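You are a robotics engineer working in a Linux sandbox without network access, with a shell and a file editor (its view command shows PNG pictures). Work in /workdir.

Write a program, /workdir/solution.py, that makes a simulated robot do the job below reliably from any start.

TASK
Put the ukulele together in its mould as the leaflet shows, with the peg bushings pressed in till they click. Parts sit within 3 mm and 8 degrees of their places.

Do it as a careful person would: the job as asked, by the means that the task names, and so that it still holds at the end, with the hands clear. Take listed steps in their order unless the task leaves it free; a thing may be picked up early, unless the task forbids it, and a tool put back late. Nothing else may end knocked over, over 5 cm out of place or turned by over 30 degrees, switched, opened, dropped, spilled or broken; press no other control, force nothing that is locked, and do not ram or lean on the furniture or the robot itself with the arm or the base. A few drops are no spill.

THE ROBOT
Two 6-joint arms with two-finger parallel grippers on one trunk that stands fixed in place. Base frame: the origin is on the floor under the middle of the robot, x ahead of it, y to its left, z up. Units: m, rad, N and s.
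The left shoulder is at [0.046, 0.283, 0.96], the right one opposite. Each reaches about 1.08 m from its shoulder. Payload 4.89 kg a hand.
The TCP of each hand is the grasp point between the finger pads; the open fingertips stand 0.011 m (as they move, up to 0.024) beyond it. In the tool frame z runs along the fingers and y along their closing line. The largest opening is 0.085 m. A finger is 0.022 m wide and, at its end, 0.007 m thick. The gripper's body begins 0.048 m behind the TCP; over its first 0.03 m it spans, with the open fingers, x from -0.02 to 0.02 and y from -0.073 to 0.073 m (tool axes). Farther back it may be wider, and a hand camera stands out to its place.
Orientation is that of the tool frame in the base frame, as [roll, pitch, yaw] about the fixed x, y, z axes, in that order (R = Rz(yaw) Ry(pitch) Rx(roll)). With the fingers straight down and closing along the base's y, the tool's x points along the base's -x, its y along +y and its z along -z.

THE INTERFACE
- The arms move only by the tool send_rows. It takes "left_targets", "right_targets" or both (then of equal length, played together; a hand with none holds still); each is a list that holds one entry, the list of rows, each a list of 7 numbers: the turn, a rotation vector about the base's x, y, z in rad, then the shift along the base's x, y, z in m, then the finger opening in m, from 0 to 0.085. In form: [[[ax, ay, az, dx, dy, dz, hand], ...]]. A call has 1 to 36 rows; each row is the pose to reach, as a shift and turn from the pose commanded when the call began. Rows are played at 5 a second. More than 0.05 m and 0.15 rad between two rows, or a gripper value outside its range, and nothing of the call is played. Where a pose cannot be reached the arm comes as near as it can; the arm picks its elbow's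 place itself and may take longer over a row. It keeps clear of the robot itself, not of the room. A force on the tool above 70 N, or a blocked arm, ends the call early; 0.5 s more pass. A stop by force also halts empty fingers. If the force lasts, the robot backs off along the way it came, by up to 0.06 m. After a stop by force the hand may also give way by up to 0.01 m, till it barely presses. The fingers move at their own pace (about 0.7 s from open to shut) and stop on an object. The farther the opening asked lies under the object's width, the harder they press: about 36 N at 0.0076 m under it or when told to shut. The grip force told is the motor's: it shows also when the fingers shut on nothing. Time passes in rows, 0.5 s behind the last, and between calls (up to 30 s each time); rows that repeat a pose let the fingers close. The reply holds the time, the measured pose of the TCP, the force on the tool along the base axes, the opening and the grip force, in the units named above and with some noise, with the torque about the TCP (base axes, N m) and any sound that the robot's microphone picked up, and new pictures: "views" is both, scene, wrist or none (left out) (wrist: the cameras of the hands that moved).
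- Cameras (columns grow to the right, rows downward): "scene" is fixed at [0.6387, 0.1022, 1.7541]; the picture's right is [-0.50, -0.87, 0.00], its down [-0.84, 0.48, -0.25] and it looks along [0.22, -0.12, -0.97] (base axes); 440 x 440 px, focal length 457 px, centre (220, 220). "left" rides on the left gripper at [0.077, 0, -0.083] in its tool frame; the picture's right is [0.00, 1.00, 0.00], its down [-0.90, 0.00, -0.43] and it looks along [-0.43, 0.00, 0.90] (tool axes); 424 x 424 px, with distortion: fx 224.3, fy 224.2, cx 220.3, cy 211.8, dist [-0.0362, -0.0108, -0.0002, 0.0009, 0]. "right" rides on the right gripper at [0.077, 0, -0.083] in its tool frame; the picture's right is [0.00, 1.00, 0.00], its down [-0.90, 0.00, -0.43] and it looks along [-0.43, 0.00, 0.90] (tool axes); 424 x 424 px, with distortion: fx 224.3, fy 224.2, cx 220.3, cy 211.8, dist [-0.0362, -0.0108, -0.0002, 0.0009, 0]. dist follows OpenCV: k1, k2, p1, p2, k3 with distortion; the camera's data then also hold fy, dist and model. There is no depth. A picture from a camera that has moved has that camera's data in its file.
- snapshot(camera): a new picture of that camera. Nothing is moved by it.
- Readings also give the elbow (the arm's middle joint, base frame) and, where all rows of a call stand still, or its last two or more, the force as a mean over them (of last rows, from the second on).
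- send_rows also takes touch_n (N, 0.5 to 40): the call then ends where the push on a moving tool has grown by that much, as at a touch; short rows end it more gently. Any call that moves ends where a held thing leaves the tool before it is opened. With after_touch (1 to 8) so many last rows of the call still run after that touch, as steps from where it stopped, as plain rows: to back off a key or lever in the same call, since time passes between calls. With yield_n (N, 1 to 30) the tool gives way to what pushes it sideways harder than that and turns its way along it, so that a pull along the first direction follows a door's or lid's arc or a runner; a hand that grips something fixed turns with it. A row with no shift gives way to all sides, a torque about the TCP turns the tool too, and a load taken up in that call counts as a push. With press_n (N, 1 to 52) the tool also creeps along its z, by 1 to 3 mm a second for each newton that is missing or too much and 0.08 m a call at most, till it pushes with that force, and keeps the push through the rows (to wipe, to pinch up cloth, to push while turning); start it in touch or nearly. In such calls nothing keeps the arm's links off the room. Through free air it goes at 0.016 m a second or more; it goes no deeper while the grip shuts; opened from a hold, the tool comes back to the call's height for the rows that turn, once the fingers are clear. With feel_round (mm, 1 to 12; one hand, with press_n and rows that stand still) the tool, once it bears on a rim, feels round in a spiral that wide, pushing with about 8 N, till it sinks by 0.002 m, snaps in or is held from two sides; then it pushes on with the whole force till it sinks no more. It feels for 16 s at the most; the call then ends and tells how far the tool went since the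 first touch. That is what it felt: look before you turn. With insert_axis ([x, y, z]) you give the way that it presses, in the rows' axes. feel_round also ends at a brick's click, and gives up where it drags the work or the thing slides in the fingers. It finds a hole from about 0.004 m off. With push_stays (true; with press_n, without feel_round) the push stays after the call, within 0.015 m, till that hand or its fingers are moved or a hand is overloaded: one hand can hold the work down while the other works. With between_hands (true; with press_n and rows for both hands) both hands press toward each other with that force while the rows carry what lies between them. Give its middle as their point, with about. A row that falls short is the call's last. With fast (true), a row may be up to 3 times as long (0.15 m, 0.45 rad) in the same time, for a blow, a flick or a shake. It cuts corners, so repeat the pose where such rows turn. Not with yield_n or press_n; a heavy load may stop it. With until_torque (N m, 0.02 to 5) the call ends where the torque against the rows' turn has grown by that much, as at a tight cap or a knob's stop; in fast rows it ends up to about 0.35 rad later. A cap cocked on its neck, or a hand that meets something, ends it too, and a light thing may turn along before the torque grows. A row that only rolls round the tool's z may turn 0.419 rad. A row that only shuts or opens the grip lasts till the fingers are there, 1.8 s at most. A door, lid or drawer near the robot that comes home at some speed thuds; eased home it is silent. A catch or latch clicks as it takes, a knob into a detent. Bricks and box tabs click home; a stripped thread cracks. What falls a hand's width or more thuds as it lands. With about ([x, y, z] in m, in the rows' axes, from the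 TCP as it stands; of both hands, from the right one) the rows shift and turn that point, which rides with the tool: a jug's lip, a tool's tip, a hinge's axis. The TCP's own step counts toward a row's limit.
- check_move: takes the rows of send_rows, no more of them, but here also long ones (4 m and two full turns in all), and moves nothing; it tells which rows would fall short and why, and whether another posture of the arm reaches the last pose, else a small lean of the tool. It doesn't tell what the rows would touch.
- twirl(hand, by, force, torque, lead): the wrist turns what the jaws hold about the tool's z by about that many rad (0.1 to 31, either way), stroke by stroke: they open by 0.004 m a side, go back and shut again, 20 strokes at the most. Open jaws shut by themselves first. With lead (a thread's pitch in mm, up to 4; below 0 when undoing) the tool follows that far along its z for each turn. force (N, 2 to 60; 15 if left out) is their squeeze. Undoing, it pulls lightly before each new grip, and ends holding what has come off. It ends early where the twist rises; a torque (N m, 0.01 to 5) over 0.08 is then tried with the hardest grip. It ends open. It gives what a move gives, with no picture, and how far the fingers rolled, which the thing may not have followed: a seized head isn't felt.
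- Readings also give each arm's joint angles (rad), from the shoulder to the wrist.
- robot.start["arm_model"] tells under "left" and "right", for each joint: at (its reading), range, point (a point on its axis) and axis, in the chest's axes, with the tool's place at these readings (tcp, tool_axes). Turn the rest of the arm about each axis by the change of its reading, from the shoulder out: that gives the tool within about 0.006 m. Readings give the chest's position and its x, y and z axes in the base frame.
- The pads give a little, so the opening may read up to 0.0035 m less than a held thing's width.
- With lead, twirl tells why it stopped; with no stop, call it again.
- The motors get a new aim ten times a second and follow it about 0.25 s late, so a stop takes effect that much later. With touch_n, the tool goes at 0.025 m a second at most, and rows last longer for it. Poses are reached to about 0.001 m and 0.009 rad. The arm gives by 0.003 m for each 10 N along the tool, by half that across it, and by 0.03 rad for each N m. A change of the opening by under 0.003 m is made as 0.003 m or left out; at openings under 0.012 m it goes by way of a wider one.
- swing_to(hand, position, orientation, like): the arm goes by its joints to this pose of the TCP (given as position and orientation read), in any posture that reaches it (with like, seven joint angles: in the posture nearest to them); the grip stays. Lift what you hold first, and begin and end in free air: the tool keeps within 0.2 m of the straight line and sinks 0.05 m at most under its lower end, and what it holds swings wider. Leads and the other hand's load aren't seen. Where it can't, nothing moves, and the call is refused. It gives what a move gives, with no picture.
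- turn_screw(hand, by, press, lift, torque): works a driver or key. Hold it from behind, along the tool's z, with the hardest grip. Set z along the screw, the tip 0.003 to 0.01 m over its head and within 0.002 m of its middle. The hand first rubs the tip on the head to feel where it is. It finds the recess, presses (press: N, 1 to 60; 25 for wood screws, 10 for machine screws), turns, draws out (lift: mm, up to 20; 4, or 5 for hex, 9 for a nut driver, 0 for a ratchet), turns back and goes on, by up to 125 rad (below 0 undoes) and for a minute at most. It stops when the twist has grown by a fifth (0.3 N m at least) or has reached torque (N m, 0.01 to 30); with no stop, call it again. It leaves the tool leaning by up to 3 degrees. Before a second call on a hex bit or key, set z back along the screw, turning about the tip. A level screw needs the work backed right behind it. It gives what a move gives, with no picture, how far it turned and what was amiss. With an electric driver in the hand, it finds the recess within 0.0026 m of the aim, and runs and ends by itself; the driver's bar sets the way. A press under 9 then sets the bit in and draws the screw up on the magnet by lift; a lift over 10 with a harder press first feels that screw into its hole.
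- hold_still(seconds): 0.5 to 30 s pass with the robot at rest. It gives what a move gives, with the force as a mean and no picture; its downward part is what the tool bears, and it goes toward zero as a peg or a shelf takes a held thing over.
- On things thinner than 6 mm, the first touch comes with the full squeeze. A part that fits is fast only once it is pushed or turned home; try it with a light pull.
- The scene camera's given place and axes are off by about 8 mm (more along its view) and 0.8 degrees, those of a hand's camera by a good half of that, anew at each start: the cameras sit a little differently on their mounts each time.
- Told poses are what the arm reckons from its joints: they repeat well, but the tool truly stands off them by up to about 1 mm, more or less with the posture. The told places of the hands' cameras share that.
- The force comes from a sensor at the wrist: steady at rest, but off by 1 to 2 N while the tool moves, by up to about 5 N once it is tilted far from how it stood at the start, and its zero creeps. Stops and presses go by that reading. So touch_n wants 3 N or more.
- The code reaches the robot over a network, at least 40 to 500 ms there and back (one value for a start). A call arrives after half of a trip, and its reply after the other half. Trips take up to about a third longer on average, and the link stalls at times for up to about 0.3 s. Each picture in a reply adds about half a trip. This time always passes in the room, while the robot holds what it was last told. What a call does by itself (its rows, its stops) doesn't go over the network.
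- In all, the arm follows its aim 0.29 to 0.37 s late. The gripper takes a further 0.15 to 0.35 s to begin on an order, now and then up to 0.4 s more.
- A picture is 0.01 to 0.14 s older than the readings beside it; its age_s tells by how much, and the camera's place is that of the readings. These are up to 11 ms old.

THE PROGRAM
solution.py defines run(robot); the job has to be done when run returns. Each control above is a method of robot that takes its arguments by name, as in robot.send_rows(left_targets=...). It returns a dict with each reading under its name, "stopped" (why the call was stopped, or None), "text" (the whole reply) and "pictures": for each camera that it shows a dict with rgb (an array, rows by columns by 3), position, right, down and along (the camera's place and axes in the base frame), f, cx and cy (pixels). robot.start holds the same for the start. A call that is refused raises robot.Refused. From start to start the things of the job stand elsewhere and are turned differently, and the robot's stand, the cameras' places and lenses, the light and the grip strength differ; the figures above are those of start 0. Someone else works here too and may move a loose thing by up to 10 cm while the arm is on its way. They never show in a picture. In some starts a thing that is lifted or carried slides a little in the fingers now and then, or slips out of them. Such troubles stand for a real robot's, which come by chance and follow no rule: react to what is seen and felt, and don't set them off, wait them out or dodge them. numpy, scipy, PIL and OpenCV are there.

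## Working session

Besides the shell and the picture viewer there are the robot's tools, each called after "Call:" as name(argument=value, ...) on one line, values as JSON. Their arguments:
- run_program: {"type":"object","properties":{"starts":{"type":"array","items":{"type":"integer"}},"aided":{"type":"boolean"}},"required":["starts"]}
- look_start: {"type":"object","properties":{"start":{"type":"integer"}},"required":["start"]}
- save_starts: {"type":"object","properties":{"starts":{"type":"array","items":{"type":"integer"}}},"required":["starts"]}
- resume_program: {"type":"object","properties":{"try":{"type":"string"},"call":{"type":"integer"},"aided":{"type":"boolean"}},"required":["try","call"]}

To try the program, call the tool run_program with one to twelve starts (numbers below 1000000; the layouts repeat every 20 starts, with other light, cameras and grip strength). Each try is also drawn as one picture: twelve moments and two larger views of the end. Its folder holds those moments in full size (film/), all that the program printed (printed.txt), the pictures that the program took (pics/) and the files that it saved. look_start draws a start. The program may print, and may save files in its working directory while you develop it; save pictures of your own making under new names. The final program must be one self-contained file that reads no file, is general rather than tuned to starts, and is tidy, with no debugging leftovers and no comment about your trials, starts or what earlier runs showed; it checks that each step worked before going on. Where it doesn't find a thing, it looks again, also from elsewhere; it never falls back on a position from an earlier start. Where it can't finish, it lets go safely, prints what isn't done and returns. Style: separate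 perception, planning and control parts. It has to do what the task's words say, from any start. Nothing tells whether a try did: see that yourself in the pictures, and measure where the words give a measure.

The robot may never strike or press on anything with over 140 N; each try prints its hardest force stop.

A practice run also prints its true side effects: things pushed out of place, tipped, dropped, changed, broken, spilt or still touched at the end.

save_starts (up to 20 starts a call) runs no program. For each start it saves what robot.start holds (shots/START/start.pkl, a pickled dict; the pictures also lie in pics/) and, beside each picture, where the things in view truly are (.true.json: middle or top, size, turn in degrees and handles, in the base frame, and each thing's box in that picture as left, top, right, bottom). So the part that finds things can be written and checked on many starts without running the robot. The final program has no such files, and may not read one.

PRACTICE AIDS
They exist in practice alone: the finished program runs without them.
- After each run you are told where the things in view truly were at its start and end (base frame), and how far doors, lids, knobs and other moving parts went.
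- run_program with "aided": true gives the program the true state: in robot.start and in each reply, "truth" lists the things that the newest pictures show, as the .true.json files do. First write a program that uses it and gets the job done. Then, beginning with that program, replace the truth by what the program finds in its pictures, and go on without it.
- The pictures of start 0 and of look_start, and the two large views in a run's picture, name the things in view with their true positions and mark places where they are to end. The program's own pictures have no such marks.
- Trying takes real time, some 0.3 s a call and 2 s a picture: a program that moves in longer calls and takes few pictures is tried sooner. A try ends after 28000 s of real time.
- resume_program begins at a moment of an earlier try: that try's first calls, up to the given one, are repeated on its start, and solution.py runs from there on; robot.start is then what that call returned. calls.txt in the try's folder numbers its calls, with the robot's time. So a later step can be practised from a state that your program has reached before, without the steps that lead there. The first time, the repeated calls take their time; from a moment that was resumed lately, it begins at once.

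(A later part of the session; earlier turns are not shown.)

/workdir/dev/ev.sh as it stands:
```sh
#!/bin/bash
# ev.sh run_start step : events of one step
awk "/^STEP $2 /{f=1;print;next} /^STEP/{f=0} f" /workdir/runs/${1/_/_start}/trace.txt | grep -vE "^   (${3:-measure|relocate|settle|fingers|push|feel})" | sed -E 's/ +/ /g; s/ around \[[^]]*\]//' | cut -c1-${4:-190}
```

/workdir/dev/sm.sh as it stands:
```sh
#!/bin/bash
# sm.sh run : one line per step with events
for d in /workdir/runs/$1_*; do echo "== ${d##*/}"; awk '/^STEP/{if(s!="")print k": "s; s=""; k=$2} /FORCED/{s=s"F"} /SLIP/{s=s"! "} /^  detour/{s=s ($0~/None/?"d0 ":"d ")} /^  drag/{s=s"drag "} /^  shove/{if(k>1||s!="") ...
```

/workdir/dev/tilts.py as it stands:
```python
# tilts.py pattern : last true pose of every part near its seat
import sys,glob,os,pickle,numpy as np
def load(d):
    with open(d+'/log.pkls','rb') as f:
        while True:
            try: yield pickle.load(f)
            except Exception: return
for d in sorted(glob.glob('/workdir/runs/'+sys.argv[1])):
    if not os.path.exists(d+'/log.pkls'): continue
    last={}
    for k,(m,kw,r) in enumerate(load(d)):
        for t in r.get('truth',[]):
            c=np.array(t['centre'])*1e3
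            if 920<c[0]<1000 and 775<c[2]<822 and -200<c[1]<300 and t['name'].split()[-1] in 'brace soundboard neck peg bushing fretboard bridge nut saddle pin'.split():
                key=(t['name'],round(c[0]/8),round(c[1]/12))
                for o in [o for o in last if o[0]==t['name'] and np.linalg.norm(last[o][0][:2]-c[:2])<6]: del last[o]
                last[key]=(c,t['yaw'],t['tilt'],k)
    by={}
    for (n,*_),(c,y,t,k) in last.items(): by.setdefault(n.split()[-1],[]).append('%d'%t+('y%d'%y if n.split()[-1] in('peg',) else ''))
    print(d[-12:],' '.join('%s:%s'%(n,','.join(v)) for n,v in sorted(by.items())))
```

Call:
run_program(starts=[233,234,235,236,237,238,239,240], aided=true)

```text
start 233: the program ran to its end; ended at 3072 s after 1071 calls; force stops 0; side effects: none; picture: runs/048_start233/film.png
truly, at the start (base frame, m): short brace middle [1.018, 0.142, 0.753], turned -8.0 degrees; long brace middle [1.059, 0.129, 0.754], turned -6.0 degrees; soundboard middle [0.757, 0.241, 0.756], turned -90.0 degrees; ukulele neck middle [0.885, 0.194, 0.768], turned -90.0 degrees; fretboard middle [0.698, -0.128, 0.754], turned -88.0 degrees; bridge middle [0.715, 0.066, 0.744], turned 1.0 degrees; tuning peg middle [0.813, 0.055, 0.769], turned -90.0 degrees; tuning peg middle [0.813, 0.013, 0.769], turned -90.0 degrees; tuning peg middle [0.813, -0.029, 0.769], turned -90.0 degrees; tuning peg middle [0.813, -0.071, 0.769], turned -90.0 degrees; string nut middle [0.777, -0.115, 0.756], turned 0.0 degrees; saddle middle [0.777, -0.2, 0.756], turned 0.0 degrees; green plug middle [0.715, -0.308, 0.746], turned 90.0 degrees; green plug middle [0.715, -0.352, 0.746], turned 90.0 degrees
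truly, at the end (base frame, m): soundboard middle [0.96, -0.125, 0.808], turned -90.0 degrees; ukulele neck middle [0.96, 0.133, 0.783], turned -90.0 degrees; fretboard middle [0.698, -0.128, 0.754], turned -88.0 degrees; bridge middle [0.715, 0.066, 0.744], turned 1.0 degrees; tuning peg middle [0.975, 0.256, 0.791], turned -90.0 degrees; bridge pin middle [0.777, 0.06, 0.759], turned -90.0 degrees; tuning peg middle [0.876, 0.003, 0.763], turned -117.0 degrees; string nut middle [0.777, -0.115, 0.756], turned 0.0 degrees; saddle middle [0.777, -0.2, 0.756], turned 0.0 degrees; peg bushing middle [0.975, 0.256, 0.802], turned -68.0 degrees; peg bushing middle [0.807, -0.191, 0.759], turned -99.0 degrees; peg bushing middle [0.975, 0.219, 0.802], turned 127.0 degrees; knurled nut middle [0.691, 0.522, 0.755], turned -90.0 degrees; white plug middle [0.715, -0.532, 0.746], turned 90.0 degrees; white plug middle [0.715, -0.488, 0.746], turned 90.0 degrees; purple plug middle [0.715, -0.577, 0.746], turned 90.0 degrees
failed [5]

start 234: the program ran to its end; ended at 4231 s after 1405 calls; force stops 1, the hardest at 70 N; side effects: none; picture: runs/048_start234/film.png
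truly, at the start (base frame, m): short brace middle [1.009, 0.115, 0.743], turned 2.0 degrees; long brace middle [1.072, 0.14, 0.754], turned -4.0 degrees; soundboard middle [0.757, 0.241, 0.756], turned -90.0 degrees; ukulele neck middle [0.885, 0.194, 0.768], turned -90.0 degrees; fretboard middle [0.701, -0.131, 0.754], turned -90.0 degrees; bridge middle [0.683, 0.065, 0.744], turned 27.0 degrees; tuning peg middle [0.813, 0.055, 0.769], turned -90.0 degrees; tuning peg middle [0.813, 0.013, 0.769], turned -90.0 degrees; tuning peg middle [0.813, -0.029, 0.769], turned -90.0 degrees; tuning peg middle [0.813, -0.071, 0.769], turned -90.0 degrees; string nut middle [0.777, -0.115, 0.756], turned 0.0 degrees; saddle middle [0.777, -0.2, 0.756], turned 0.0 degrees; peg bushing middle [0.808, -0.118, 0.759], turned -101.0 degrees; peg bushing middle [0.821, -0.157, 0.759], turned -81.0 degrees; peg bushing middle [0.813, -0.195, 0.759], turned -90.0 degrees; peg bushing middle [0.813, -0.231, 0.759], turned -90.0 degrees
truly, at the end (base frame, m): soundboard middle [0.96, -0.125, 0.808], turned -90.0 degrees; ukulele neck middle [0.961, 0.135, 0.783], turned -90.0 degrees; fretboard middle [0.961, 0.073, 0.809], turned -90.0 degrees; bridge middle [0.96, -0.164, 0.811], turned -91.0 degrees; bridge pin middle [0.777, -0.008, 0.759], turned -90.0 degrees; bridge pin middle [0.777, -0.042, 0.759], turned -90.0 degrees; string nut middle [1.185, 0.308, 0.742], turned -77.0 degrees; saddle middle [0.777, -0.2, 0.756], turned 0.0 degrees; white plug middle [0.715, -0.532, 0.746], turned 90.0 degrees; white plug middle [0.715, -0.488, 0.746], turned 90.0 degrees; purple plug middle [0.715, -0.577, 0.746], turned 90.0 degrees; orange plug middle [0.715, -0.442, 0.746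], turned 90.0 degrees; orange plug middle [0.715, -0.398, 0.746], turned 90.0 degrees; dome knob middle [0.697, 0.414, 0.749], turned -90.0 degrees; output jack middle [0.753, 0.474, 0.755], turned -90.0 degrees; green plug middle [0.715, -0.352, 0.746], turned 90.0 degrees
failed [14]

start 235: the program ran to its end; ended at 1373 s after 553 calls; force stops 0; side effects: none; picture: runs/048_start235/film.png
truly, at the start (base frame, m): short brace middle [1.006, 0.116, 0.746], turned 0.0 degrees; long brace middle [1.063, 0.099, 0.754], turned 2.0 degrees; soundboard middle [0.757, 0.241, 0.756], turned -90.0 degrees; ukulele neck middle [0.885, 0.194, 0.768], turned -90.0 degrees; fretboard middle [0.701, -0.131, 0.754], turned -90.0 degrees; bridge middle [0.723, 0.043, 0.744], turned -1.0 degrees; tuning peg middle [0.813, 0.055, 0.769], turned -90.0 degrees; bridge pin middle [0.777, 0.06, 0.759], turned -90.0 degrees; tuning peg middle [0.813, 0.013, 0.769], turned -90.0 degrees; bridge pin middle [0.777, 0.026, 0.759], turned -90.0 degrees; tuning peg middle [0.813, -0.029, 0.769], turned -90.0 degrees; bridge pin middle [0.777, -0.008, 0.759], turned -90.0 degrees; tuning peg middle [0.813, -0.071, 0.769], turned -90.0 degrees; bridge pin middle [0.777, -0.042, 0.759], turned -90.0 degrees; string nut middle [0.777, -0.115, 0.756], turned 0.0 degrees; saddle middle [0.777, -0.2, 0.756], turned 0.0 degrees
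truly, at the end (base frame, m): soundboard middle [0.96, -0.124, 0.808], turned -91.0 degrees; ukulele neck middle [0.96, 0.135, 0.783], turned -90.0 degrees; fretboard middle [0.96, 0.071, 0.809], turned -90.0 degrees; bridge middle [0.959, -0.163, 0.811], turned -90.0 degrees; tuning peg middle [0.976, 0.257, 0.791], turned -90.0 degrees; tuning peg middle [0.946, 0.22, 0.791], turned -90.0 degrees; tuning peg middle [0.976, 0.22, 0.791], turned -90.0 degrees; tuning peg middle [0.946, 0.257, 0.791], turned -90.0 degrees; string nut middle [0.96, 0.189, 0.811], turned 90.0 degrees; peg bushing middle [0.976, 0.22, 0.802], turned -68.0 degrees; peg bushing middle [0.976, 0.257, 0.802], turned -31.0 degrees; peg bushing middle [0.946, 0.257, 0.802], turned -63.0 degrees; peg bushing middle [0.946, 0.22, 0.802], turned -65.0 degrees; white plug middle [0.715, -0.532, 0.746], turned 90.0 degrees; white plug middle [0.715, -0.488, 0.746], turned 90.0 degrees; purple plug middle [0.715, -0.577, 0.746], turned 90.0 degrees
failed []

start 236: the program ran to its end; ended at 1313 s after 502 calls; force stops 0; side effects: none; picture: runs/048_start236/film.png
truly, at the start (base frame, m): short brace middle [1.026, 0.117, 0.754], turned 3.0 degrees; long brace middle [1.064, 0.103, 0.754], turned -9.0 degrees; soundboard middle [0.757, 0.241, 0.756], turned -90.0 degrees; ukulele neck middle [0.885, 0.194, 0.768], turned -90.0 degrees; fretboard middle [0.701, -0.131, 0.754], turned -90.0 degrees; bridge middle [0.712, 0.047, 0.744], turned 12.0 degrees; tuning peg middle [0.813, 0.055, 0.769], turned -90.0 degrees; tuning peg middle [0.813, 0.013, 0.769], turned -90.0 degrees; tuning peg middle [0.813, -0.029, 0.769], turned -90.0 degrees; tuning peg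 middle [0.813, -0.071, 0.769], turned -90.0 degrees; string nut middle [0.777, -0.115, 0.756], turned 0.0 degrees; saddle middle [0.777, -0.2, 0.756], turned 0.0 degrees; peg bushing middle [0.812, -0.224, 0.759], turned -112.0 degrees; green plug middle [0.715, -0.308, 0.746], turned 90.0 degrees; green plug middle [0.715, -0.352, 0.746], turned 90.0 degrees; orange plug middle [0.715, -0.398, 0.746], turned 90.0 degrees
truly, at the end (base frame, m): soundboard middle [0.96, -0.124, 0.808], turned -90.0 degrees; ukulele neck middle [0.96, 0.134, 0.783], turned -90.0 degrees; fretboard middle [0.96, 0.071, 0.809], turned -90.0 degrees; bridge middle [0.959, -0.162, 0.811], turned -90.0 degrees; tuning peg middle [0.945, 0.219, 0.791], turned -90.0 degrees; tuning peg middle [0.975, 0.219, 0.791], turned -90.0 degrees; tuning peg middle [0.946, 0.257, 0.791], turned -90.0 degrees; tuning peg middle [0.975, 0.257, 0.791], turned -90.0 degrees; string nut middle [0.96, 0.188, 0.811], turned 90.0 degrees; saddle middle [0.959, -0.156, 0.816], turned 90.0 degrees; peg bushing middle [0.975, 0.257, 0.802], turned -57.0 degrees; peg bushing middle [0.945, 0.257, 0.802], turned -59.0 degrees; peg bushing middle [0.945, 0.22, 0.802], turned -65.0 degrees; peg bushing middle [0.975, 0.22, 0.802], turned -94.0 degrees; white plug middle [0.715, -0.532, 0.746], turned 90.0 degrees; white plug middle [0.715, -0.488, 0.746], turned 90.0 degrees
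failed []

start 237: the program ran to its end; ended at 1473 s after 586 calls; force stops 0; side effects: none; picture: runs/048_start237/film.png
truly, at the start (base frame, m): short brace middle [1.001, 0.086, 0.746], turned 0.0 degrees; long brace middle [1.061, 0.094, 0.754], turned -5.0 degrees; soundboard middle [0.757, 0.241, 0.756], turned -90.0 degrees; ukulele neck middle [0.885, 0.194, 0.768], turned -90.0 degrees; fretboard middle [0.701, -0.131, 0.754], turned -90.0 degrees; bridge middle [0.692, 0.047, 0.744], turned -16.0 degrees; tuning peg middle [0.813, 0.055, 0.769], turned -90.0 degrees; bridge pin middle [0.777, 0.06, 0.759], turned -90.0 degrees; tuning peg middle [0.813, 0.013, 0.769], turned -90.0 degrees; bridge pin middle [0.777, 0.026, 0.759], turned -90.0 degrees; tuning peg middle [0.813, -0.029, 0.769], turned -90.0 degrees; bridge pin middle [0.777, -0.008, 0.759], turned -90.0 degrees; tuning peg middle [0.813, -0.071, 0.769], turned -90.0 degrees; string nut middle [0.777, -0.115, 0.756], turned 0.0 degrees; saddle middle [0.777, -0.2, 0.756], turned 0.0 degrees; peg bushing middle [0.813, -0.104, 0.759], turned -119.0 degrees
truly, at the end (base frame, m): soundboard middle [0.96, -0.124, 0.808], turned -90.0 degrees; ukulele neck middle [0.96, 0.134, 0.783], turned -90.0 degrees; fretboard middle [0.96, 0.071, 0.809], turned -90.0 degrees; bridge middle [0.96, -0.162, 0.811], turned -90.0 degrees; tuning peg middle [0.945, 0.257, 0.791], turned -90.0 degrees; bridge pin middle [0.981, -0.168, 0.808], turned -104.0 degrees; tuning peg middle [0.975, 0.219, 0.791], turned -90.0 degrees; bridge pin middle [0.967, -0.168, 0.808], turned -87.0 degrees; tuning peg middle [0.945, 0.22, 0.791], turned -90.0 degrees; bridge pin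 middle [0.939, -0.168, 0.808], turned -105.0 degrees; tuning peg middle [0.975, 0.257, 0.791], turned -90.0 degrees; bridge pin middle [0.953, -0.168, 0.808], turned -109.0 degrees; string nut middle [0.96, 0.188, 0.811], turned 90.0 degrees; saddle middle [0.96, -0.156, 0.816], turned 90.0 degrees; peg bushing middle [0.975, 0.257, 0.802], turned -117.0 degrees; peg bushing middle [0.945, 0.257, 0.802], turned -52.0 degrees
failed []

start 238: the program ran to its end; ended at 1496 s after 618 calls; force stops 0; side effects: none; picture: runs/048_start238/film.png
truly, at the start (base frame, m): short brace middle [1.027, 0.116, 0.754], turned -3.0 degrees; long brace middle [1.069, 0.109, 0.754], turned 4.0 degrees; soundboard middle [0.757, 0.241, 0.756], turned -90.0 degrees; ukulele neck middle [0.885, 0.194, 0.768], turned -90.0 degrees; fretboard middle [0.701, -0.131, 0.754], turned -90.0 degrees; bridge middle [0.686, 0.049, 0.744], turned -12.0 degrees; tuning peg middle [0.813, 0.055, 0.769], turned -90.0 degrees; tuning peg middle [0.813, 0.013, 0.769], turned -90.0 degrees; tuning peg middle [0.813, -0.029, 0.769], turned -90.0 degrees; tuning peg middle [0.813, -0.071, 0.769], turned -90.0 degrees; string nut middle [0.777, -0.115, 0.756], turned 0.0 degrees; saddle middle [0.777, -0.2, 0.756], turned 0.0 degrees; green plug middle [0.715, -0.308, 0.746], turned 90.0 degrees; green plug middle [0.715, -0.352, 0.746], turned 90.0 degrees; orange plug middle [0.715, -0.398, 0.746], turned 90.0 degrees
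truly, at the end (base frame, m): soundboard middle [0.96, -0.124, 0.808], turned -90.0 degrees; ukulele neck middle [0.96, 0.134, 0.783], turned -90.0 degrees; fretboard middle [0.96, 0.071, 0.809], turned -90.0 degrees; bridge middle [0.96, -0.162, 0.811], turned -90.0 degrees; tuning peg middle [0.946, 0.257, 0.791], turned -90.0 degrees; tuning peg middle [0.976, 0.219, 0.791], turned -90.0 degrees; tuning peg middle [0.946, 0.219, 0.791], turned -90.0 degrees; tuning peg middle [0.976, 0.256, 0.791], turned -90.0 degrees; string nut middle [0.96, 0.188, 0.811], turned 90.0 degrees; saddle middle [0.96, -0.156, 0.816], turned 90.0 degrees; peg bushing middle [0.975, 0.256, 0.802], turned -132.0 degrees; peg bushing middle [0.945, 0.256, 0.802], turned -39.0 degrees; peg bushing middle [0.975, 0.219, 0.802], turned -28.0 degrees; peg bushing middle [0.945, 0.219, 0.802], turned -66.0 degrees; white plug middle [0.715, -0.532, 0.746], turned 90.0 degrees; white plug middle [0.715, -0.488, 0.746], turned 90.0 degrees
failed []

start 239: the program ran to its end; ended at 2438 s after 933 calls; force stops 0; side effects: none; picture: runs/048_start239/film.png
truly, at the start (base frame, m): short brace middle [1.022, 0.173, 0.752], turned -7.0 degrees; long brace middle [1.073, 0.103, 0.752], turned -9.0 degrees; soundboard middle [0.752, 0.242, 0.756], turned -93.0 degrees; ukulele neck middle [0.885, 0.194, 0.768], turned -90.0 degrees; fretboard middle [0.704, -0.129, 0.754], turned -92.0 degrees; bridge middle [0.686, 0.059, 0.744], turned 22.0 degrees; tuning peg middle [0.813, 0.055, 0.769], turned -90.0 degrees; tuning peg middle [0.813, 0.013, 0.769], turned -90.0 degrees; tuning peg middle [0.813, -0.071, 0.769], turned -90.0 degrees; string nut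 middle [0.777, -0.115, 0.756], turned 0.0 degrees; saddle middle [0.777, -0.2, 0.756], turned 0.0 degrees; peg bushing middle [0.802, -0.119, 0.759], turned -93.0 degrees; peg bushing middle [0.805, -0.162, 0.759], turned -89.0 degrees; peg bushing middle [0.813, -0.196, 0.759], turned -84.0 degrees; green plug middle [0.715, -0.308, 0.746], turned 90.0 degrees; green plug middle [0.715, -0.352, 0.746], turned 90.0 degrees
truly, at the end (base frame, m): soundboard middle [0.961, -0.125, 0.808], turned -89.0 degrees; ukulele neck middle [0.96, 0.134, 0.783], turned -90.0 degrees; fretboard middle [0.96, 0.071, 0.809], turned -90.0 degrees; bridge middle [0.961, -0.163, 0.811], turned -89.0 degrees; tuning peg middle [0.975, 0.256, 0.791], turned -90.0 degrees; bridge pin middle [0.982, -0.168, 0.808], turned -108.0 degrees; tuning peg middle [0.975, 0.219, 0.791], turned -90.0 degrees; bridge pin middle [0.955, -0.168, 0.808], turned -108.0 degrees; tuning peg middle [0.945, 0.257, 0.791], turned -89.0 degrees; tuning peg middle [0.945, 0.219, 0.791], turned -90.0 degrees; string nut middle [0.959, 0.188, 0.811], turned 90.0 degrees; saddle middle [0.962, -0.157, 0.816], turned 91.0 degrees; peg bushing middle [0.945, 0.257, 0.802], turned -74.0 degrees; peg bushing middle [0.975, 0.257, 0.802], turned -136.0 degrees; peg bushing middle [0.945, 0.22, 0.802], turned 46.0 degrees; peg bushing middle [0.975, 0.22, 0.802], turned -23.0 degrees
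failed []

start 240: the program ran to its end; ended at 1249 s after 530 calls; force stops 0; side effects: none; picture: runs/048_start240/film.png
truly, at the start (base frame, m): short brace middle [1.025, 0.117, 0.754], turned 1.0 degrees; long brace middle [1.074, 0.113, 0.754], turned 5.0 degrees; soundboard middle [0.757, 0.241, 0.756], turned -90.0 degrees; ukulele neck middle [0.885, 0.194, 0.768], turned -90.0 degrees; fretboard middle [0.701, -0.131, 0.754], turned -90.0 degrees; bridge middle [0.699, 0.05, 0.744], turned 20.0 degrees; tuning peg middle [0.813, 0.055, 0.769], turned -90.0 degrees; bridge pin middle [0.777, 0.06, 0.759], turned -90.0 degrees; tuning peg middle [0.813, 0.013, 0.769], turned -90.0 degrees; bridge pin middle [0.777, 0.026, 0.759], turned -90.0 degrees; tuning peg middle [0.813, -0.029, 0.769], turned -90.0 degrees; bridge pin middle [0.777, -0.008, 0.759], turned -90.0 degrees; tuning peg middle [0.813, -0.071, 0.769], turned -90.0 degrees; bridge pin middle [0.777, -0.042, 0.759], turned -90.0 degrees; string nut middle [0.777, -0.115, 0.756], turned 0.0 degrees; saddle middle [0.777, -0.2, 0.756], turned 0.0 degrees
truly, at the end (base frame, m): soundboard middle [0.961, -0.125, 0.808], turned -90.0 degrees; ukulele neck middle [0.96, 0.133, 0.783], turned -90.0 degrees; fretboard middle [0.96, 0.07, 0.809], turned -90.0 degrees; bridge middle [0.961, -0.162, 0.811], turned -90.0 degrees; tuning peg middle [0.945, 0.257, 0.791], turned -90.0 degrees; bridge pin middle [0.982, -0.168, 0.808], turned -105.0 degrees; tuning peg middle [0.945, 0.22, 0.791], turned -90.0 degrees; bridge pin middle [0.954, -0.168, 0.808], turned -116.0 degrees; tuning peg middle [0.975, 0.22, 0.791], turned -91.0 degrees; bridge pin middle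 [0.94, -0.168, 0.808], turned -103.0 degrees; tuning peg middle [0.975, 0.257, 0.791], turned -90.0 degrees; bridge pin middle [0.968, -0.168, 0.808], turned -90.0 degrees; string nut middle [0.961, 0.187, 0.811], turned 90.0 degrees; saddle middle [0.96, -0.157, 0.816], turned 90.0 degrees; peg bushing middle [0.975, 0.256, 0.802], turned -75.0 degrees; peg bushing middle [0.975, 0.219, 0.802], turned -120.0 degrees
failed []
```

```bash
cd /workdir/dev; ./sm.sh 048 | cut -c1-400; python tilts.py '048_*'
```

```text
== 048_start233
5: ! d0 <there is no way to tak> d0 <there is no way to tak> d <tuning peg does not sh> d0 <there is no way to tak> d <tuning peg does not sh> <tuning peg does not sh> <tuning peg does not sh> <fingers missed tuning > <tuning peg does not sh> <PRINT TROUBLE 5 tuning> ;7: <neck does not go in> ;10: <bushing did not click> d ;
== 048_start234
8: ! <bushing did not click> d ;14: <nut does not show in i> ! d <nut does not show wher> d <fingers missed nut> push d <fingers missed nut> d <fingers missed nut> d <fingers missed nut> d <nut does not show wher> d <fingers missed nut> d <fingers missed nut> <PRINT TROUBLE 14 nut c> ;
== 048_start235

== 048_start236
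1: <long brace does not sh> ;7: <neck does not show in > ;
== 048_start237
14: <nut does not show in i> ;
== 048_start238
8: <peg bushing does not s> d d ! d d d ;11: ! ;
== 048_start239
1: ! <long brace does not sh> <long brace does not go> ;11: ! d d ;14: <nut does not show in i> d <nut does not show in i> <fingers missed nut> drag d <fingers missed nut> d d <nut does not show in i> ;
== 048_start240
1: ! ;10: ! ;14: <nut does not show in i> ;
048_start233 brace:0,0,0,0 neck:0 peg:1y-90,1y-90,1y-90,0y-90,0y-90,0y-90 soundboard:0
048_start234 brace:180,1,180,0 bridge:0,0 bushing:0,0,0,0 fretboard:0,0 neck:0 nut:9 peg:1y-90,1y-90,1y-90,1y-90,0y-90,1y-90,1y-90,0y-90 soundboard:0
048_start235 brace:0,0,0,0 bridge:0,0 bushing:0,0,0,0 fretboard:0,0 neck:0 nut:0 peg:0y-90,0y-90,0y-90,0y-90,0y-90,0y-90,0y-90 pin:0,0,0,0 saddle:0 soundboard:0
048_start236 brace:0,0,0,0 bridge:0,0 bushing:0,0,0,0 fretboard:0,0 neck:0 nut:0 peg:1y-90,2y-90,0y-90,0y-90,0y-90,0y-90 pin:0,0,0,0 saddle:0 soundboard:0
048_start237 brace:0,180,0,180 bridge:0,0 bushing:0,0,0 fretboard:0,0 neck:0 nut:0 peg:0y-91,0y-90,0y-90,0y-90,0y-90,0y-90,0y-90 pin:0,0,0,0 saddle:0 soundboard:0
048_start238 brace:0,0,0,0 bridge:0,0 bushing:0,0,0,0 fretboard:1,0 neck:0 nut:0 peg:0y-90,1y-90,0y-90,0y-90,0y-90,0y-90,0y-90 pin:0,0,0,0 saddle:0 soundboard:0
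048_start239 brace:0,180,0,180 bridge:0,0 bushing:0,0,0,0 fretboard:0,0 neck:0 nut:0,0 peg:0y-90,0y-90,0y-90,0y-90,0y-89,0y-90 pin:0,0,0,0 saddle:0 soundboard:0
048_start240 brace:0,0,0,0 bridge:0,0 bushing:0,0,0,0 fretboard:1,0 neck:0 nut:0 peg:0y-90,0y-90,0y-90,0y-90,0y-90,0y-91,0y-90 pin:0,0,0,0 saddle:0 soundboard:0
```

```bash
cd /workdir/dev; ./ev.sh 048_233 5 "measure|relocate|settle|fingers [0-9]" 200 | head -70
```

```text
STEP 5 tuning peg call 165 t 449.3 cpu 88 MB 235
 plan left tuning peg [814.6 -70.9 771. ] yaw-90.1 up[0. 0. 1.] | A [0 0] w12 lean22 az-75 | A [0 0] w12 lean22 az-75 call 165
 feel 4 asked -17.6 went [ 0.4 0. -17.4] False F [-0.9 -0.3 0.5] w 0.0216
 ! stopped in row 21 (left hand): the held thing left the tool; the commanded pose is now the measured one
PRINT tuning peg: the part slipped out of the fingers
 SLIP tuning peg after 5.1 s [103.6 93.1 12.8] call 171
 found 0.44 tuning peg [946.6 -66.2 832. ] yaw-156.1 up[ 0. -0. 1.] True TRUTH [([876.0, 3.0, 763.0], -117.0, 32)] cpu 18 call 179
 found 0.27 tuning peg [981.9 -0.5 759.4] yaw-93.9 up[0. 1. 0.] True TRUTH [([876.0, 3.0, 763.0], -117.0, 32)] cpu 18 call 179
 found 0.48 tuning peg [1035. -223.8 777.6] yaw26.0 up[ 0. -0. 1.] True TRUTH [([876.0, 3.0, 763.0], -117.0, 32)] cpu 8 call 206
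 found 0.39 tuning peg [1006.2 -261.6 759.3] yaw-1.1 up[ 0. 1. -0.] True TRUTH [([876.0, 3.0, 763.0], -117.0, 32)] cpu 6 call 206
 found 0.46 tuning peg [691.6 -92.2 783. ] yaw-102.7 up[-0. 0. 1.] True TRUTH [([813.0, 13.0, 769.0], -90.0, 0)] cpu 7 call 234
 found 0.42 tuning peg [ 714.6 -116.5 764.7] yaw-4.6 up[ 0. 1. -0.] True TRUTH [([813.0, 13.0, 769.0], -90.0, 0)] cpu 4 call 234
 detour tuning peg [1035. -223.8 777.6] yaw26.0 up[ 0. -0. 1.] None cpu 5
PRINT tuning peg: there is no way to take the tuning peg
 found 0.49 tuning peg [1034.4 -224.5 777.7] yaw73.5 up[0. 0. 1.] True TRUTH [([876.0, 3.0, 763.0], -117.0, 32)] cpu 10 call 241
 found 0.21 tuning peg [1008.6 -204.8 814.1] yaw-134.5 up[-0. 1. 0.] True TRUTH [([876.0, 3.0, 763.0], -117.0, 32)] cpu 8 call 241
 found 0.53 tuning peg [1035.1 -223.2 777.6] yaw-135.6 up[0. 0. 1.] True TRUTH [([876.0, 3.0, 763.0], -117.0, 32)] cpu 5 call 269
 found 0.40 tuning peg [1024.8 -233.5 810.8] yaw-3.5 up[ 0. 0.86 -0.51] True TRUTH [([876.0, 3.0, 763.0], -117.0, 32)] cpu 4 call 269
 detour tuning peg [1035.1 -223.2 777.6] yaw-135.6 up[0. 0. 1.] None cpu 5
PRINT tuning peg: there is no way to take the tuning peg
 found 0.45 tuning peg [1035.6 -223.2 777.8] yaw9.6 up[0. 0. 1.] True TRUTH [([876.0, 3.0, 763.0], -117.0, 32)] cpu 10 call 298
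 found 0.58 tuning peg [ 960.9 -114.2 814.1] yaw-54.6 up[0. 1. 0.] True TRUTH [([876.0, 3.0, 763.0], -117.0, 32)] cpu 13 call 298
 found 0.51 tuning peg [1034.9 -222.8 777.7] yaw-135.6 up[-0. -0. 1.] True TRUTH [([876.0, 3.0, 763.0], -117.0, 32)] cpu 6 call 326
 found 0.38 tuning peg [ 997.1 -261.1 760.8] yaw87.7 up[-1. 0. -0.] True TRUTH [([876.0, 3.0, 763.0], -117.0, 32)] cpu 8 call 326
 detour tuning peg [ 960.9 -114.2 814.1] yaw-54.6 up[0. 1. 0.] ('right', 'A 0.0 w5 lean10 az35', 'A 0.0 w5 lean10 az90', 'tuning peg [706.6 265.9 747.4] yaw-0.0 up[0. 1. 0.]') cpu 0
PRINT tuning peg: the tuning peg does not show where it was
 found 0.45 tuning peg [ 960.2 -113.8 814.2] yaw-234.8 up[ 0. 1. -0.] True TRUTH [([876.0, 3.0, 763.0], -117.0, 32)] cpu 15 call 361
 found 0.33 tuning peg [1035.5 -226.7 798.6] yaw-187.9 up[0. 0.96 0.28] True TRUTH [([876.0, 3.0, 763.0], -117.0, 32)] cpu 16 call 361
 found 0.51 tuning peg [1032.4 -229.1 777.7] yaw14.2 up[ 0. -0. 1.] True TRUTH [([876.0, 3.0, 763.0], -117.0, 32)] cpu 8 call 389
 found 0.38 tuning peg [1021.1 -234.4 807.8] yaw2.3 up[-0. 0.81 -0.59] True TRUTH [([876.0, 3.0, 763.0], -117.0, 32)] cpu 8 call 389
 detour tuning peg [1032.4 -229.1 777.7] yaw14.2 up[ 0. -0. 1.] None cpu 10
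PRINT tuning peg: there is no way to take the tuning peg
 found 0.46 tuning peg [1032.1 -228.5 777.7] yaw42.9 up[ 0. -0. 1.] True TRUTH [([876.0, 3.0, 763.0], -117.0, 32)] cpu 13 call 418
 found 0.00 None None TRUTH [([876.0, 3.0, 763.0], -117.0, 32)] cpu 13 call 418
 found 0.51 tuning peg [1004.3 -259.1 819.9] yaw-0.5 up[ 0. 0.81 -0.59] True TRUTH [([876.0, 3.0, 763.0], -117.0, 32)] cpu 7 call 446
 found 0.41 tuning peg [1006. -257. 759.3] yaw-177.6 up[0. 1. 0.] True TRUTH [([876.0, 3.0, 763.0], -117.0, 32)] cpu 7 call 446
 found 0.54 tuning peg [ 709. -124.8 764.6] yaw-178.3 up[ 0. 1. -0.] True TRUTH [([813.0, 13.0, 769.0], -90.0, 0)] cpu 8 call 474
 found 0.44 tuning peg [ 685.4 -103. 764.1] yaw-179.1 up[0. 1. 0.] True TRUTH [([813.0, 13.0, 769.0], -90.0, 0)] cpu 8 call 474
 detour tuning peg [ 709. -124.8 764.6] yaw-178.3 up[ 0. 1. -0.] ('left', 'A 0.0 w5 lean0 az92', 'B 0.0 w5 lean0 az-0', 'tuning peg [706.6 265.9 747.4] yaw90.0 up[0. 1. 0.]') cpu 0
PRINT tuning peg: the tuning peg does not show where it was
 found 0.45 tuning peg [ 709.3 -125. 764.7] yaw-180.1 up[ 0. 1. -0.] True TRUTH [([813.0, 13.0, 769.0], -90.0, 0)] cpu 10 call 488
 found 0.38 tuning peg [ 714.9 -225.5 764.5] yaw-0.3 up[0. 1. 0.] True TRUTH [([813.0, 13.0, 769.0], -90.0, 0)] cpu 8 call 488
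 found 0.43 tuning peg [1009.1 -256.9 759.3] yaw-178.5 up[0. 1. 0.] True TRUTH [([876.0, 3.0, 763.0], -117.0, 32)] cpu 4 call 516
 found 0.37 tuning peg [1025.3 -233.3 811. ] yaw-4.9 up[ 0. 0.85 -0.53] True TRUTH [([876.0, 3.0, 763.0], -117.0, 32)] cpu 4 call 516
 found 0.38 tuning peg [790.5 308.6 753.5] yaw-264.9 up[0. 0.88 0.48] True TRUTH [([945.0, 256.0, 791.0], -90.0, 0)] cpu 4 call 523
 found 0.37 tuning peg [743.4 307.8 751.2] yaw-93.4 up[0. 1. 0.] True TRUTH [([945.0, 256.0, 791.0], -90.0, 0)] cpu 3 call 523
 found 0.48 tuning peg [688.9 -91.8 782.9] yaw62.6 up[0. 0. 1.] True TRUTH [([813.0, 13.0, 769.0], -90.0, 0)] cpu 5 call 550
 found 0.47 tuning peg [ 685.7 -103. 764.3] yaw-180.2 up[0. 1. 0.] True TRUTH [([813.0, 13.0, 769.0], -90.0, 0)] cpu 4 call 550
 plan left tuning peg [688.9 -91.8 782.9] yaw62.6 up[0. 0. 1.] | A [0 0] w12 lean26 az-42 | A [0 0] w12 lean26 az-15 call 550
PRINT tuning peg: the tuning peg does not show where it was
 found 0.54 tuning peg [ 688.6 -157.3 782.7] yaw-182.0 up[-0. 0. 1.] True TRUTH [([813.0, 13.0, 769.0], -90.0, 0)] cpu 8 call 563
 found 0.33 tuning peg [ 705.9 -182.1 764.7] yaw-177.9 up[0. 1. 0.] True TRUTH [([813.0, 13.0, 769.0], -90.0, 0)] cpu 7 call 563
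 found 0.45 tuning peg [1008.5 -261.4 759.3] yaw-5.8 up[ 0. 1. -0.] True TRUTH [([876.0, 3.0, 763.0], -117.0, 32)] cpu 7 call 591
 found 0.41 tuning peg [1006.5 -257. 759.3] yaw-179.9 up[-0. 1. 0.] True TRUTH [([876.0, 3.0, 763.0], -117.0, 32)] cpu 5 call 591
 found 0.39 tuning peg [790.4 308.5 753.2] yaw-265.4 up[0. 0.87 0.48] True TRUTH [([945.0, 256.0, 791.0], -90.0, 0)] cpu 6 call 598
 found 0.34 tuning peg [775.9 321.8 759.5] yaw84.5 up[ 0. 1. -0.] True TRUTH [([945.0, 256.0, 791.0], -90.0, 0)] cpu 4 call 598
 found 0.51 tuning peg [ 686.4 -111.4 764.5] yaw-1.9 up[0. 1. 0.] True TRUTH [([813.0, 13.0, 769.0], -90.0, 0)] cpu 7 call 625
 found 0.51 tuning peg [ 686.1 -125.6 764.4] yaw-178.7 up[ 0. 1. -0.] True TRUTH [([813.0, 13.0, 769.0], -90.0, 0)] cpu 7 call 625
 plan left tuning peg [ 688.6 -157.3 782.7] yaw-182.0 up[-0. 0. 1.] | A [0 0] w12 lean26 az-107 | A [0 0] w12 lean26 az-15 call 625
PRINT tuning peg: the tuning peg does not show where it was
 found 0.54 tuning peg [688.4 -95.8 782.7] yaw-2.5 up[ 0. -0. 1.] True TRUTH [([813.0, 13.0, 769.0], -90.0, 0)] cpu 10 call 638
 found 0.47 tuning peg [711.6 -75.4 766.1] yaw89.3 up[-1. -0. 0.] True TRUTH [([813.0, 13.0, 769.0], -90.0, 0)] cpu 9 call 638
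 found 0.43 tuning peg [1032. -229.3 790.1] yaw42.9 up[-0. -0. 1.] True TRUTH [([876.0, 3.0, 763.0], -117.0, 32)] cpu 5 call 666
 found 0.43 tuning peg [1005.8 -261.7 759.3] yaw-0.7 up[ 0. 1. -0.] True TRUTH [([876.0, 3.0, 763.0], -117.0, 32)] cpu 4 call 666
 plan left tuning peg [688.4 -95.8 782.7] yaw-2.5 up[ 0. -0. 1.] | A [0 0] w12 lean26 az-107 | A [0 0] w12 lean26 az-15 call 687
 feel 4 asked -18.0 went [ 0.2 -0.2 -17.7] False F [-1.6 -1.4 -0.1] w 0.0216
PRINT tuning peg: the fingers missed the tuning peg
 found 0.40 tuning peg [705.4 -95.8 783.2] yaw4.3 up[0. 0. 1.] True TRUTH [([813.0, 13.0, 769.0], -90.0, 0)] cpu 7 call 703
 found 0.38 tuning peg [ 716.3 -184.1 764.7] yaw-190.5 up[0. 1. 0.] True TRUTH [([813.0, 13.0, 769.0], -90.0, 0)] cpu 7 call 703
 found 0.42 tuning peg [1034.9 -224.1 777.7] yaw-242.9 up[-0. -0. 1.] True TRUTH [([876.0, 3.0, 763.0], -117.0, 32)] cpu 9 call 731
```

```bash
cd /workdir/dev; ./ev.sh 048_234 14 "relocate|settle|measure_h" 200 | head -70
```

```text
STEP 14 nut call 536 t 1498.2 cpu 183 MB 336
 plan left nut [ 777.7 -113.6 755.2] yaw-0.0 up[0. 0. 1.] | B [0 0] w4 lean14 az-90 | B [0 0] w4 lean14 az0 call 536
 feel 4 asked -10.3 went [ -0.2 0.3 -10.5] False F [ 0.9 0.4 -0.7] w 0.014
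 fingers 0.0 5.2 F [ 3.7 -0.4 -0.4]
 sight moved [ 0.82 -0.08 0.02] [-0.07 0.05 0.18] ('truth', [-0.2, 0.4, 0.4], 4, 0)
 feel 4 asked -9.0 went [-0.1 -0.3 -8. ] True F [0.3 1. 0.4] w 0.0052
 lower True [-0.44 0.12 -0.28]
 feel 5 asked 0.0 went [ 0.3 -2.3 0.1] False F [ 0.6 4.1 -0.3] w 0.0052
 feel 6 asked -4.0 went [-0.2 0.1 -0.1] True F [0. 2.5 0.6] w 0.0052
 fingers 12.0 12.0 F [0. 1.2 0. ]
 measure_seated [-0.84 0.01 0.01 0.04 0.03 -8.42] m0.42 a0.46 n40
PRINT nut: the nut does not show in its place
 measure_seated [ 0.8 -0.2 0.11 -0.12 0.03 2.48] m0.58 a0.69 n43
 measure_seated [ 1.41 -0.36 0.04 -0.04 -1.66 0.46] m0.95 a0.75 n42
 measure_seated [ 0.49 -0.15 0.02 0.11 0.35 5.6 ] m0.70 a0.93 n43
 found 0.79 nut [960. 188.8 813.8] yaw-89.3 up[ 0. -0.23 0.97] True TRUTH [([960.0, 188.0, 811.0], 90.0, 0)] cpu 10 call 562
 found 0.79 nut [960. 188.8 813.8] yaw-89.3 up[ 0. -0.23 0.97] True TRUTH [([960.0, 188.0, 811.0], 90.0, 0)] cpu 10 call 562
 plan left nut [960. 188.8 813.8] yaw-89.3 up[ 0. -0.23 0.97] | B [0 0] w4 lean18 az1 | B [0 0] w4 lean31 az0 call 562
 feel 4 asked -17.6 went [ 0.2 0. -17.5] False F [0.2 1.9 0.5] w 0.0136
 fingers 0.0 5.2 F [-0.4 0.4 2.6]
 feel 15 asked 6.4 went [0.3 1. 5.4] False F [ 0.5 1.3 -0.7] w 0.0052
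 sight moved [ 1.24 -0.77 0.59] [-0.14 0.02 -0.23] ('truth', [-0.9, 0.5, -3.4], 16, 0)
 ! heard: thud stopped in row 5 (left hand): the held thing left the tool; the commanded pose is now the measured one
PRINT nut: the part slipped out of the fingers
 SLIP nut after 6.3 s [-7.3 2.1 3.9] call 573
 fingers 12.0 12.0 F [-0.2 1.9 -0.8]
 measure_seated [-0.73 1.01 0.04 -0.01 1.25 -7.94] m0.88 a0.79 n43
 measure_seated [ 0.56 -0.44 0.03 -0.01 -0.94 1.98] m0.88 a0.67 n43
 measure_seated [ 0.53 -1.45 0.05 0.02 -0.18 -1.73] m0.84 a0.67 n43
 found 0.39 nut [935.3 83.3 762.8] yaw-0.8 up[0.18 0.05 0.98] True TRUTH [([1185.0, 308.0, 742.0], -77.0, 90)] cpu 10 call 581
 found 0.27 nut [960.7 190.3 810.5] yaw-90.3 up[-0. -0. 1.] True TRUTH [([1185.0, 308.0, 742.0], -77.0, 90)] cpu 11 call 581
 found 0.50 nut [982.7 -21.6 816.1] yaw-0.2 up[-0. 0. 1.] True TRUTH [([1185.0, 308.0, 742.0], -77.0, 90)] cpu 7 call 609
 found 0.45 nut [940.5 6.5 816. ] yaw-177.8 up[0. 0. 1.] True TRUTH [([1185.0, 308.0, 742.0], -77.0, 90)] cpu 7 call 609
 found 0.54 nut [938.9 14.6 816.1] yaw-2.2 up[-0. -0. 1.] True TRUTH [([1185.0, 308.0, 742.0], -77.0, 90)] cpu 4 call 615
 found 0.51 nut [950. -19.9 816.1] yaw-209.0 up[-0. 0. 1.] True TRUTH [([1185.0, 308.0, 742.0], -77.0, 90)] cpu 4 call 615
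 found 0.56 nut [938.8 5.4 816.1] yaw-0.3 up[-0. 0. 1.] True TRUTH [([1185.0, 308.0, 742.0], -77.0, 90)] cpu 4 call 621
 found 0.59 nut [940.1 5.7 816.1] yaw-5.2 up[-0. 0. 1.] True TRUTH [([1185.0, 308.0, 742.0], -77.0, 90)] cpu 3 call 621
 found 0.71 nut [976.5 5.2 813.3] yaw1.1 up[-1. -0. -0.] True TRUTH [([1185.0, 308.0, 742.0], -77.0, 90)] cpu 5 call 627
 found 0.45 nut [949.3 -20.5 816.1] yaw-208.6 up[-0. 0. 1.] True TRUTH [([1185.0, 308.0, 742.0], -77.0, 90)] cpu 5 call 627
 detour nut [976.5 5.2 813.3] yaw-178.9 up[-1. 0. 0.] ('right', 'B 9.0 w35 lean45 az1', 'A 9.0 w35 lean45 az0', 'nut [736.9 320.1 756.1] yaw0.0 up[0. 0. 1.]') cpu 4
PRINT nut: the nut does not show where it was
 found 0.76 nut [977.1 5.6 813.6] yaw-179.8 up[-1. -0. -0.] True TRUTH [([1185.0, 308.0, 742.0], -77.0, 90)] cpu 9 call 640
 found 0.39 nut [938.8 -21.5 816.1] yaw-1.6 up[0. 0. 1.] True TRUTH [([1185.0, 308.0, 742.0], -77.0, 90)] cpu 9 call 640
 found 0.25 nut [981.7 149.7 815.9] yaw1.6 up[ 0. -0. 1.] True TRUTH [([1185.0, 308.0, 742.0], -77.0, 90)] cpu 6 call 668
 found 0.24 nut [961.1 190. 811.3] yaw-90.2 up[-0. -0. 1.] True TRUTH [([1185.0, 308.0, 742.0], -77.0, 90)] cpu 4 call 668
 found 0.53 nut [984.5 -21.9 815.9] yaw0.9 up[ 0. -0. 1.] True TRUTH [([1185.0, 308.0, 742.0], -77.0, 90)] cpu 7 call 674
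 found 0.52 nut [940.4 6.2 816. ] yaw-177.7 up[0. 0. 1.] True TRUTH [([1185.0, 308.0, 742.0], -77.0, 90)] cpu 6 call 674
 found 0.64 nut [976.9 5.6 810.4] yaw1.0 up[-0.99 0.02 0.14] True TRUTH [([1185.0, 308.0, 742.0], -77.0, 90)] cpu 6 call 680
 found 0.76 nut [941. 14.4 814.7] yaw-182.1 up[ 0.23 -0.04 0.97] True TRUTH [([1185.0, 308.0, 742.0], -77.0, 90)] cpu 3 call 680
 found 0.64 nut [976. 5.2 813.2] yaw-2.3 up[-1. 0. -0.] True TRUTH [([1185.0, 308.0, 742.0], -77.0, 90)] cpu 4 call 686
 found 0.27 nut [978.8 -23.5 816. ] yaw-184.9 up[0. 0. 1.] True TRUTH [([1185.0, 308.0, 742.0], -77.0, 90)] cpu 3 call 686
 detour nut [977.1 5.6 813.6] yaw-179.8 up[-1. -0. -0.] ('right', 'B 9.0 w35 lean45 az0', 'A 9.0 w35 lean45 az0', 'nut [736.9 320.1 756.1] yaw0.0 up[0. 0. 1.]') cpu 3
 feel 4 asked -11.1 went [ 0.3 -0.3 -10.5] False F [0.3 2.3 0.8] w 0.0408
 fingers 0.0 0.0 F [0.5 2.2 2.8]
PRINT nut: the fingers missed the nut
 fingers 12.0 12.0 F [0.8 2.7 3. ]
 found 0.71 nut [976.3 5.5 813.4] yaw-179.0 up[-1. 0. -0.] True TRUTH [([1185.0, 308.0, 742.0], -77.0, 90)] cpu 5 call 703
 found 0.26 nut [958. 25.8 816.2] yaw-185.6 up[-0. -0. 1.] True TRUTH [([1185.0, 308.0, 742.0], -77.0, 90)] cpu 6 call 703
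 found 0.63 nut [939.6 -3.9 812.4] yaw-1.8 up[-0.15 -0.03 0.99] True TRUTH [([1185.0, 308.0, 742.0], -77.0, 90)] cpu 3 call 731
 found 0.65 nut [939.9 14.8 816.5] yaw-2.2 up[0. 0. 1.] True TRUTH [([1185.0, 308.0, 742.0], -77.0, 90)] cpu 3 call 731
 found 0.47 nut [ 777.5 -114.5 758.3] yaw0.3 up[0. 0. 1.] True TRUTH [([1185.0, 308.0, 742.0], -77.0, 90)] cpu 2 call 738
 found 0.48 nut [ 777.4 -114.5 758.2] yaw-179.2 up[-0. 0. 1.] True TRUTH [([1185.0, 308.0, 742.0], -77.0, 90)] cpu 2 call 738
 found 0.37 nut [961.2 189.8 811.5] yaw-89.6 up[-0. 0. 1.] True TRUTH [([1185.0, 308.0, 742.0], -77.0, 90)] cpu 3 call 745
 found 0.37 nut [961.2 189.8 811.5] yaw-89.6 up[-0. 0. 1.] True TRUTH [([1185.0, 308.0, 742.0], -77.0, 90)] cpu 3 call 745
 found 0.31 nut [954.8 19.9 814.5] yaw89.5 up[-1. 0. -0.] True TRUTH [([1185.0, 308.0, 742.0], -77.0, 90)] cpu 3 call 751
 found 0.51 nut [940.4 6.4 816. ] yaw-177.7 up[0. 0. 1.] True TRUTH [([1185.0, 308.0, 742.0], -77.0, 90)] cpu 3 call 751
 shove left nut [976.3 5.5 813.4] yaw-179.0 up[-1. 0. -0.] lean35 az0 [-53.05 53.01 0. ] call 753
 feel 3.0 asked -12.0 went [ 0. -0.1 -11.5] False F [-0.3 2.7 -1. ] w 0.0
 found 0.18 nut [923.7 59.4 753.8] yaw-179.1 up[-1. -0. -0.] True TRUTH [([1185.0, 308.0, 742.0], -77.0, 90)] cpu 6 call 764
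 found 0.42 nut [985.9 3.9 810.6] yaw-179.2 up[ 0. -0. 1.] True TRUTH [([1185.0, 308.0, 742.0], -77.0, 90)] cpu 6 call 764
```

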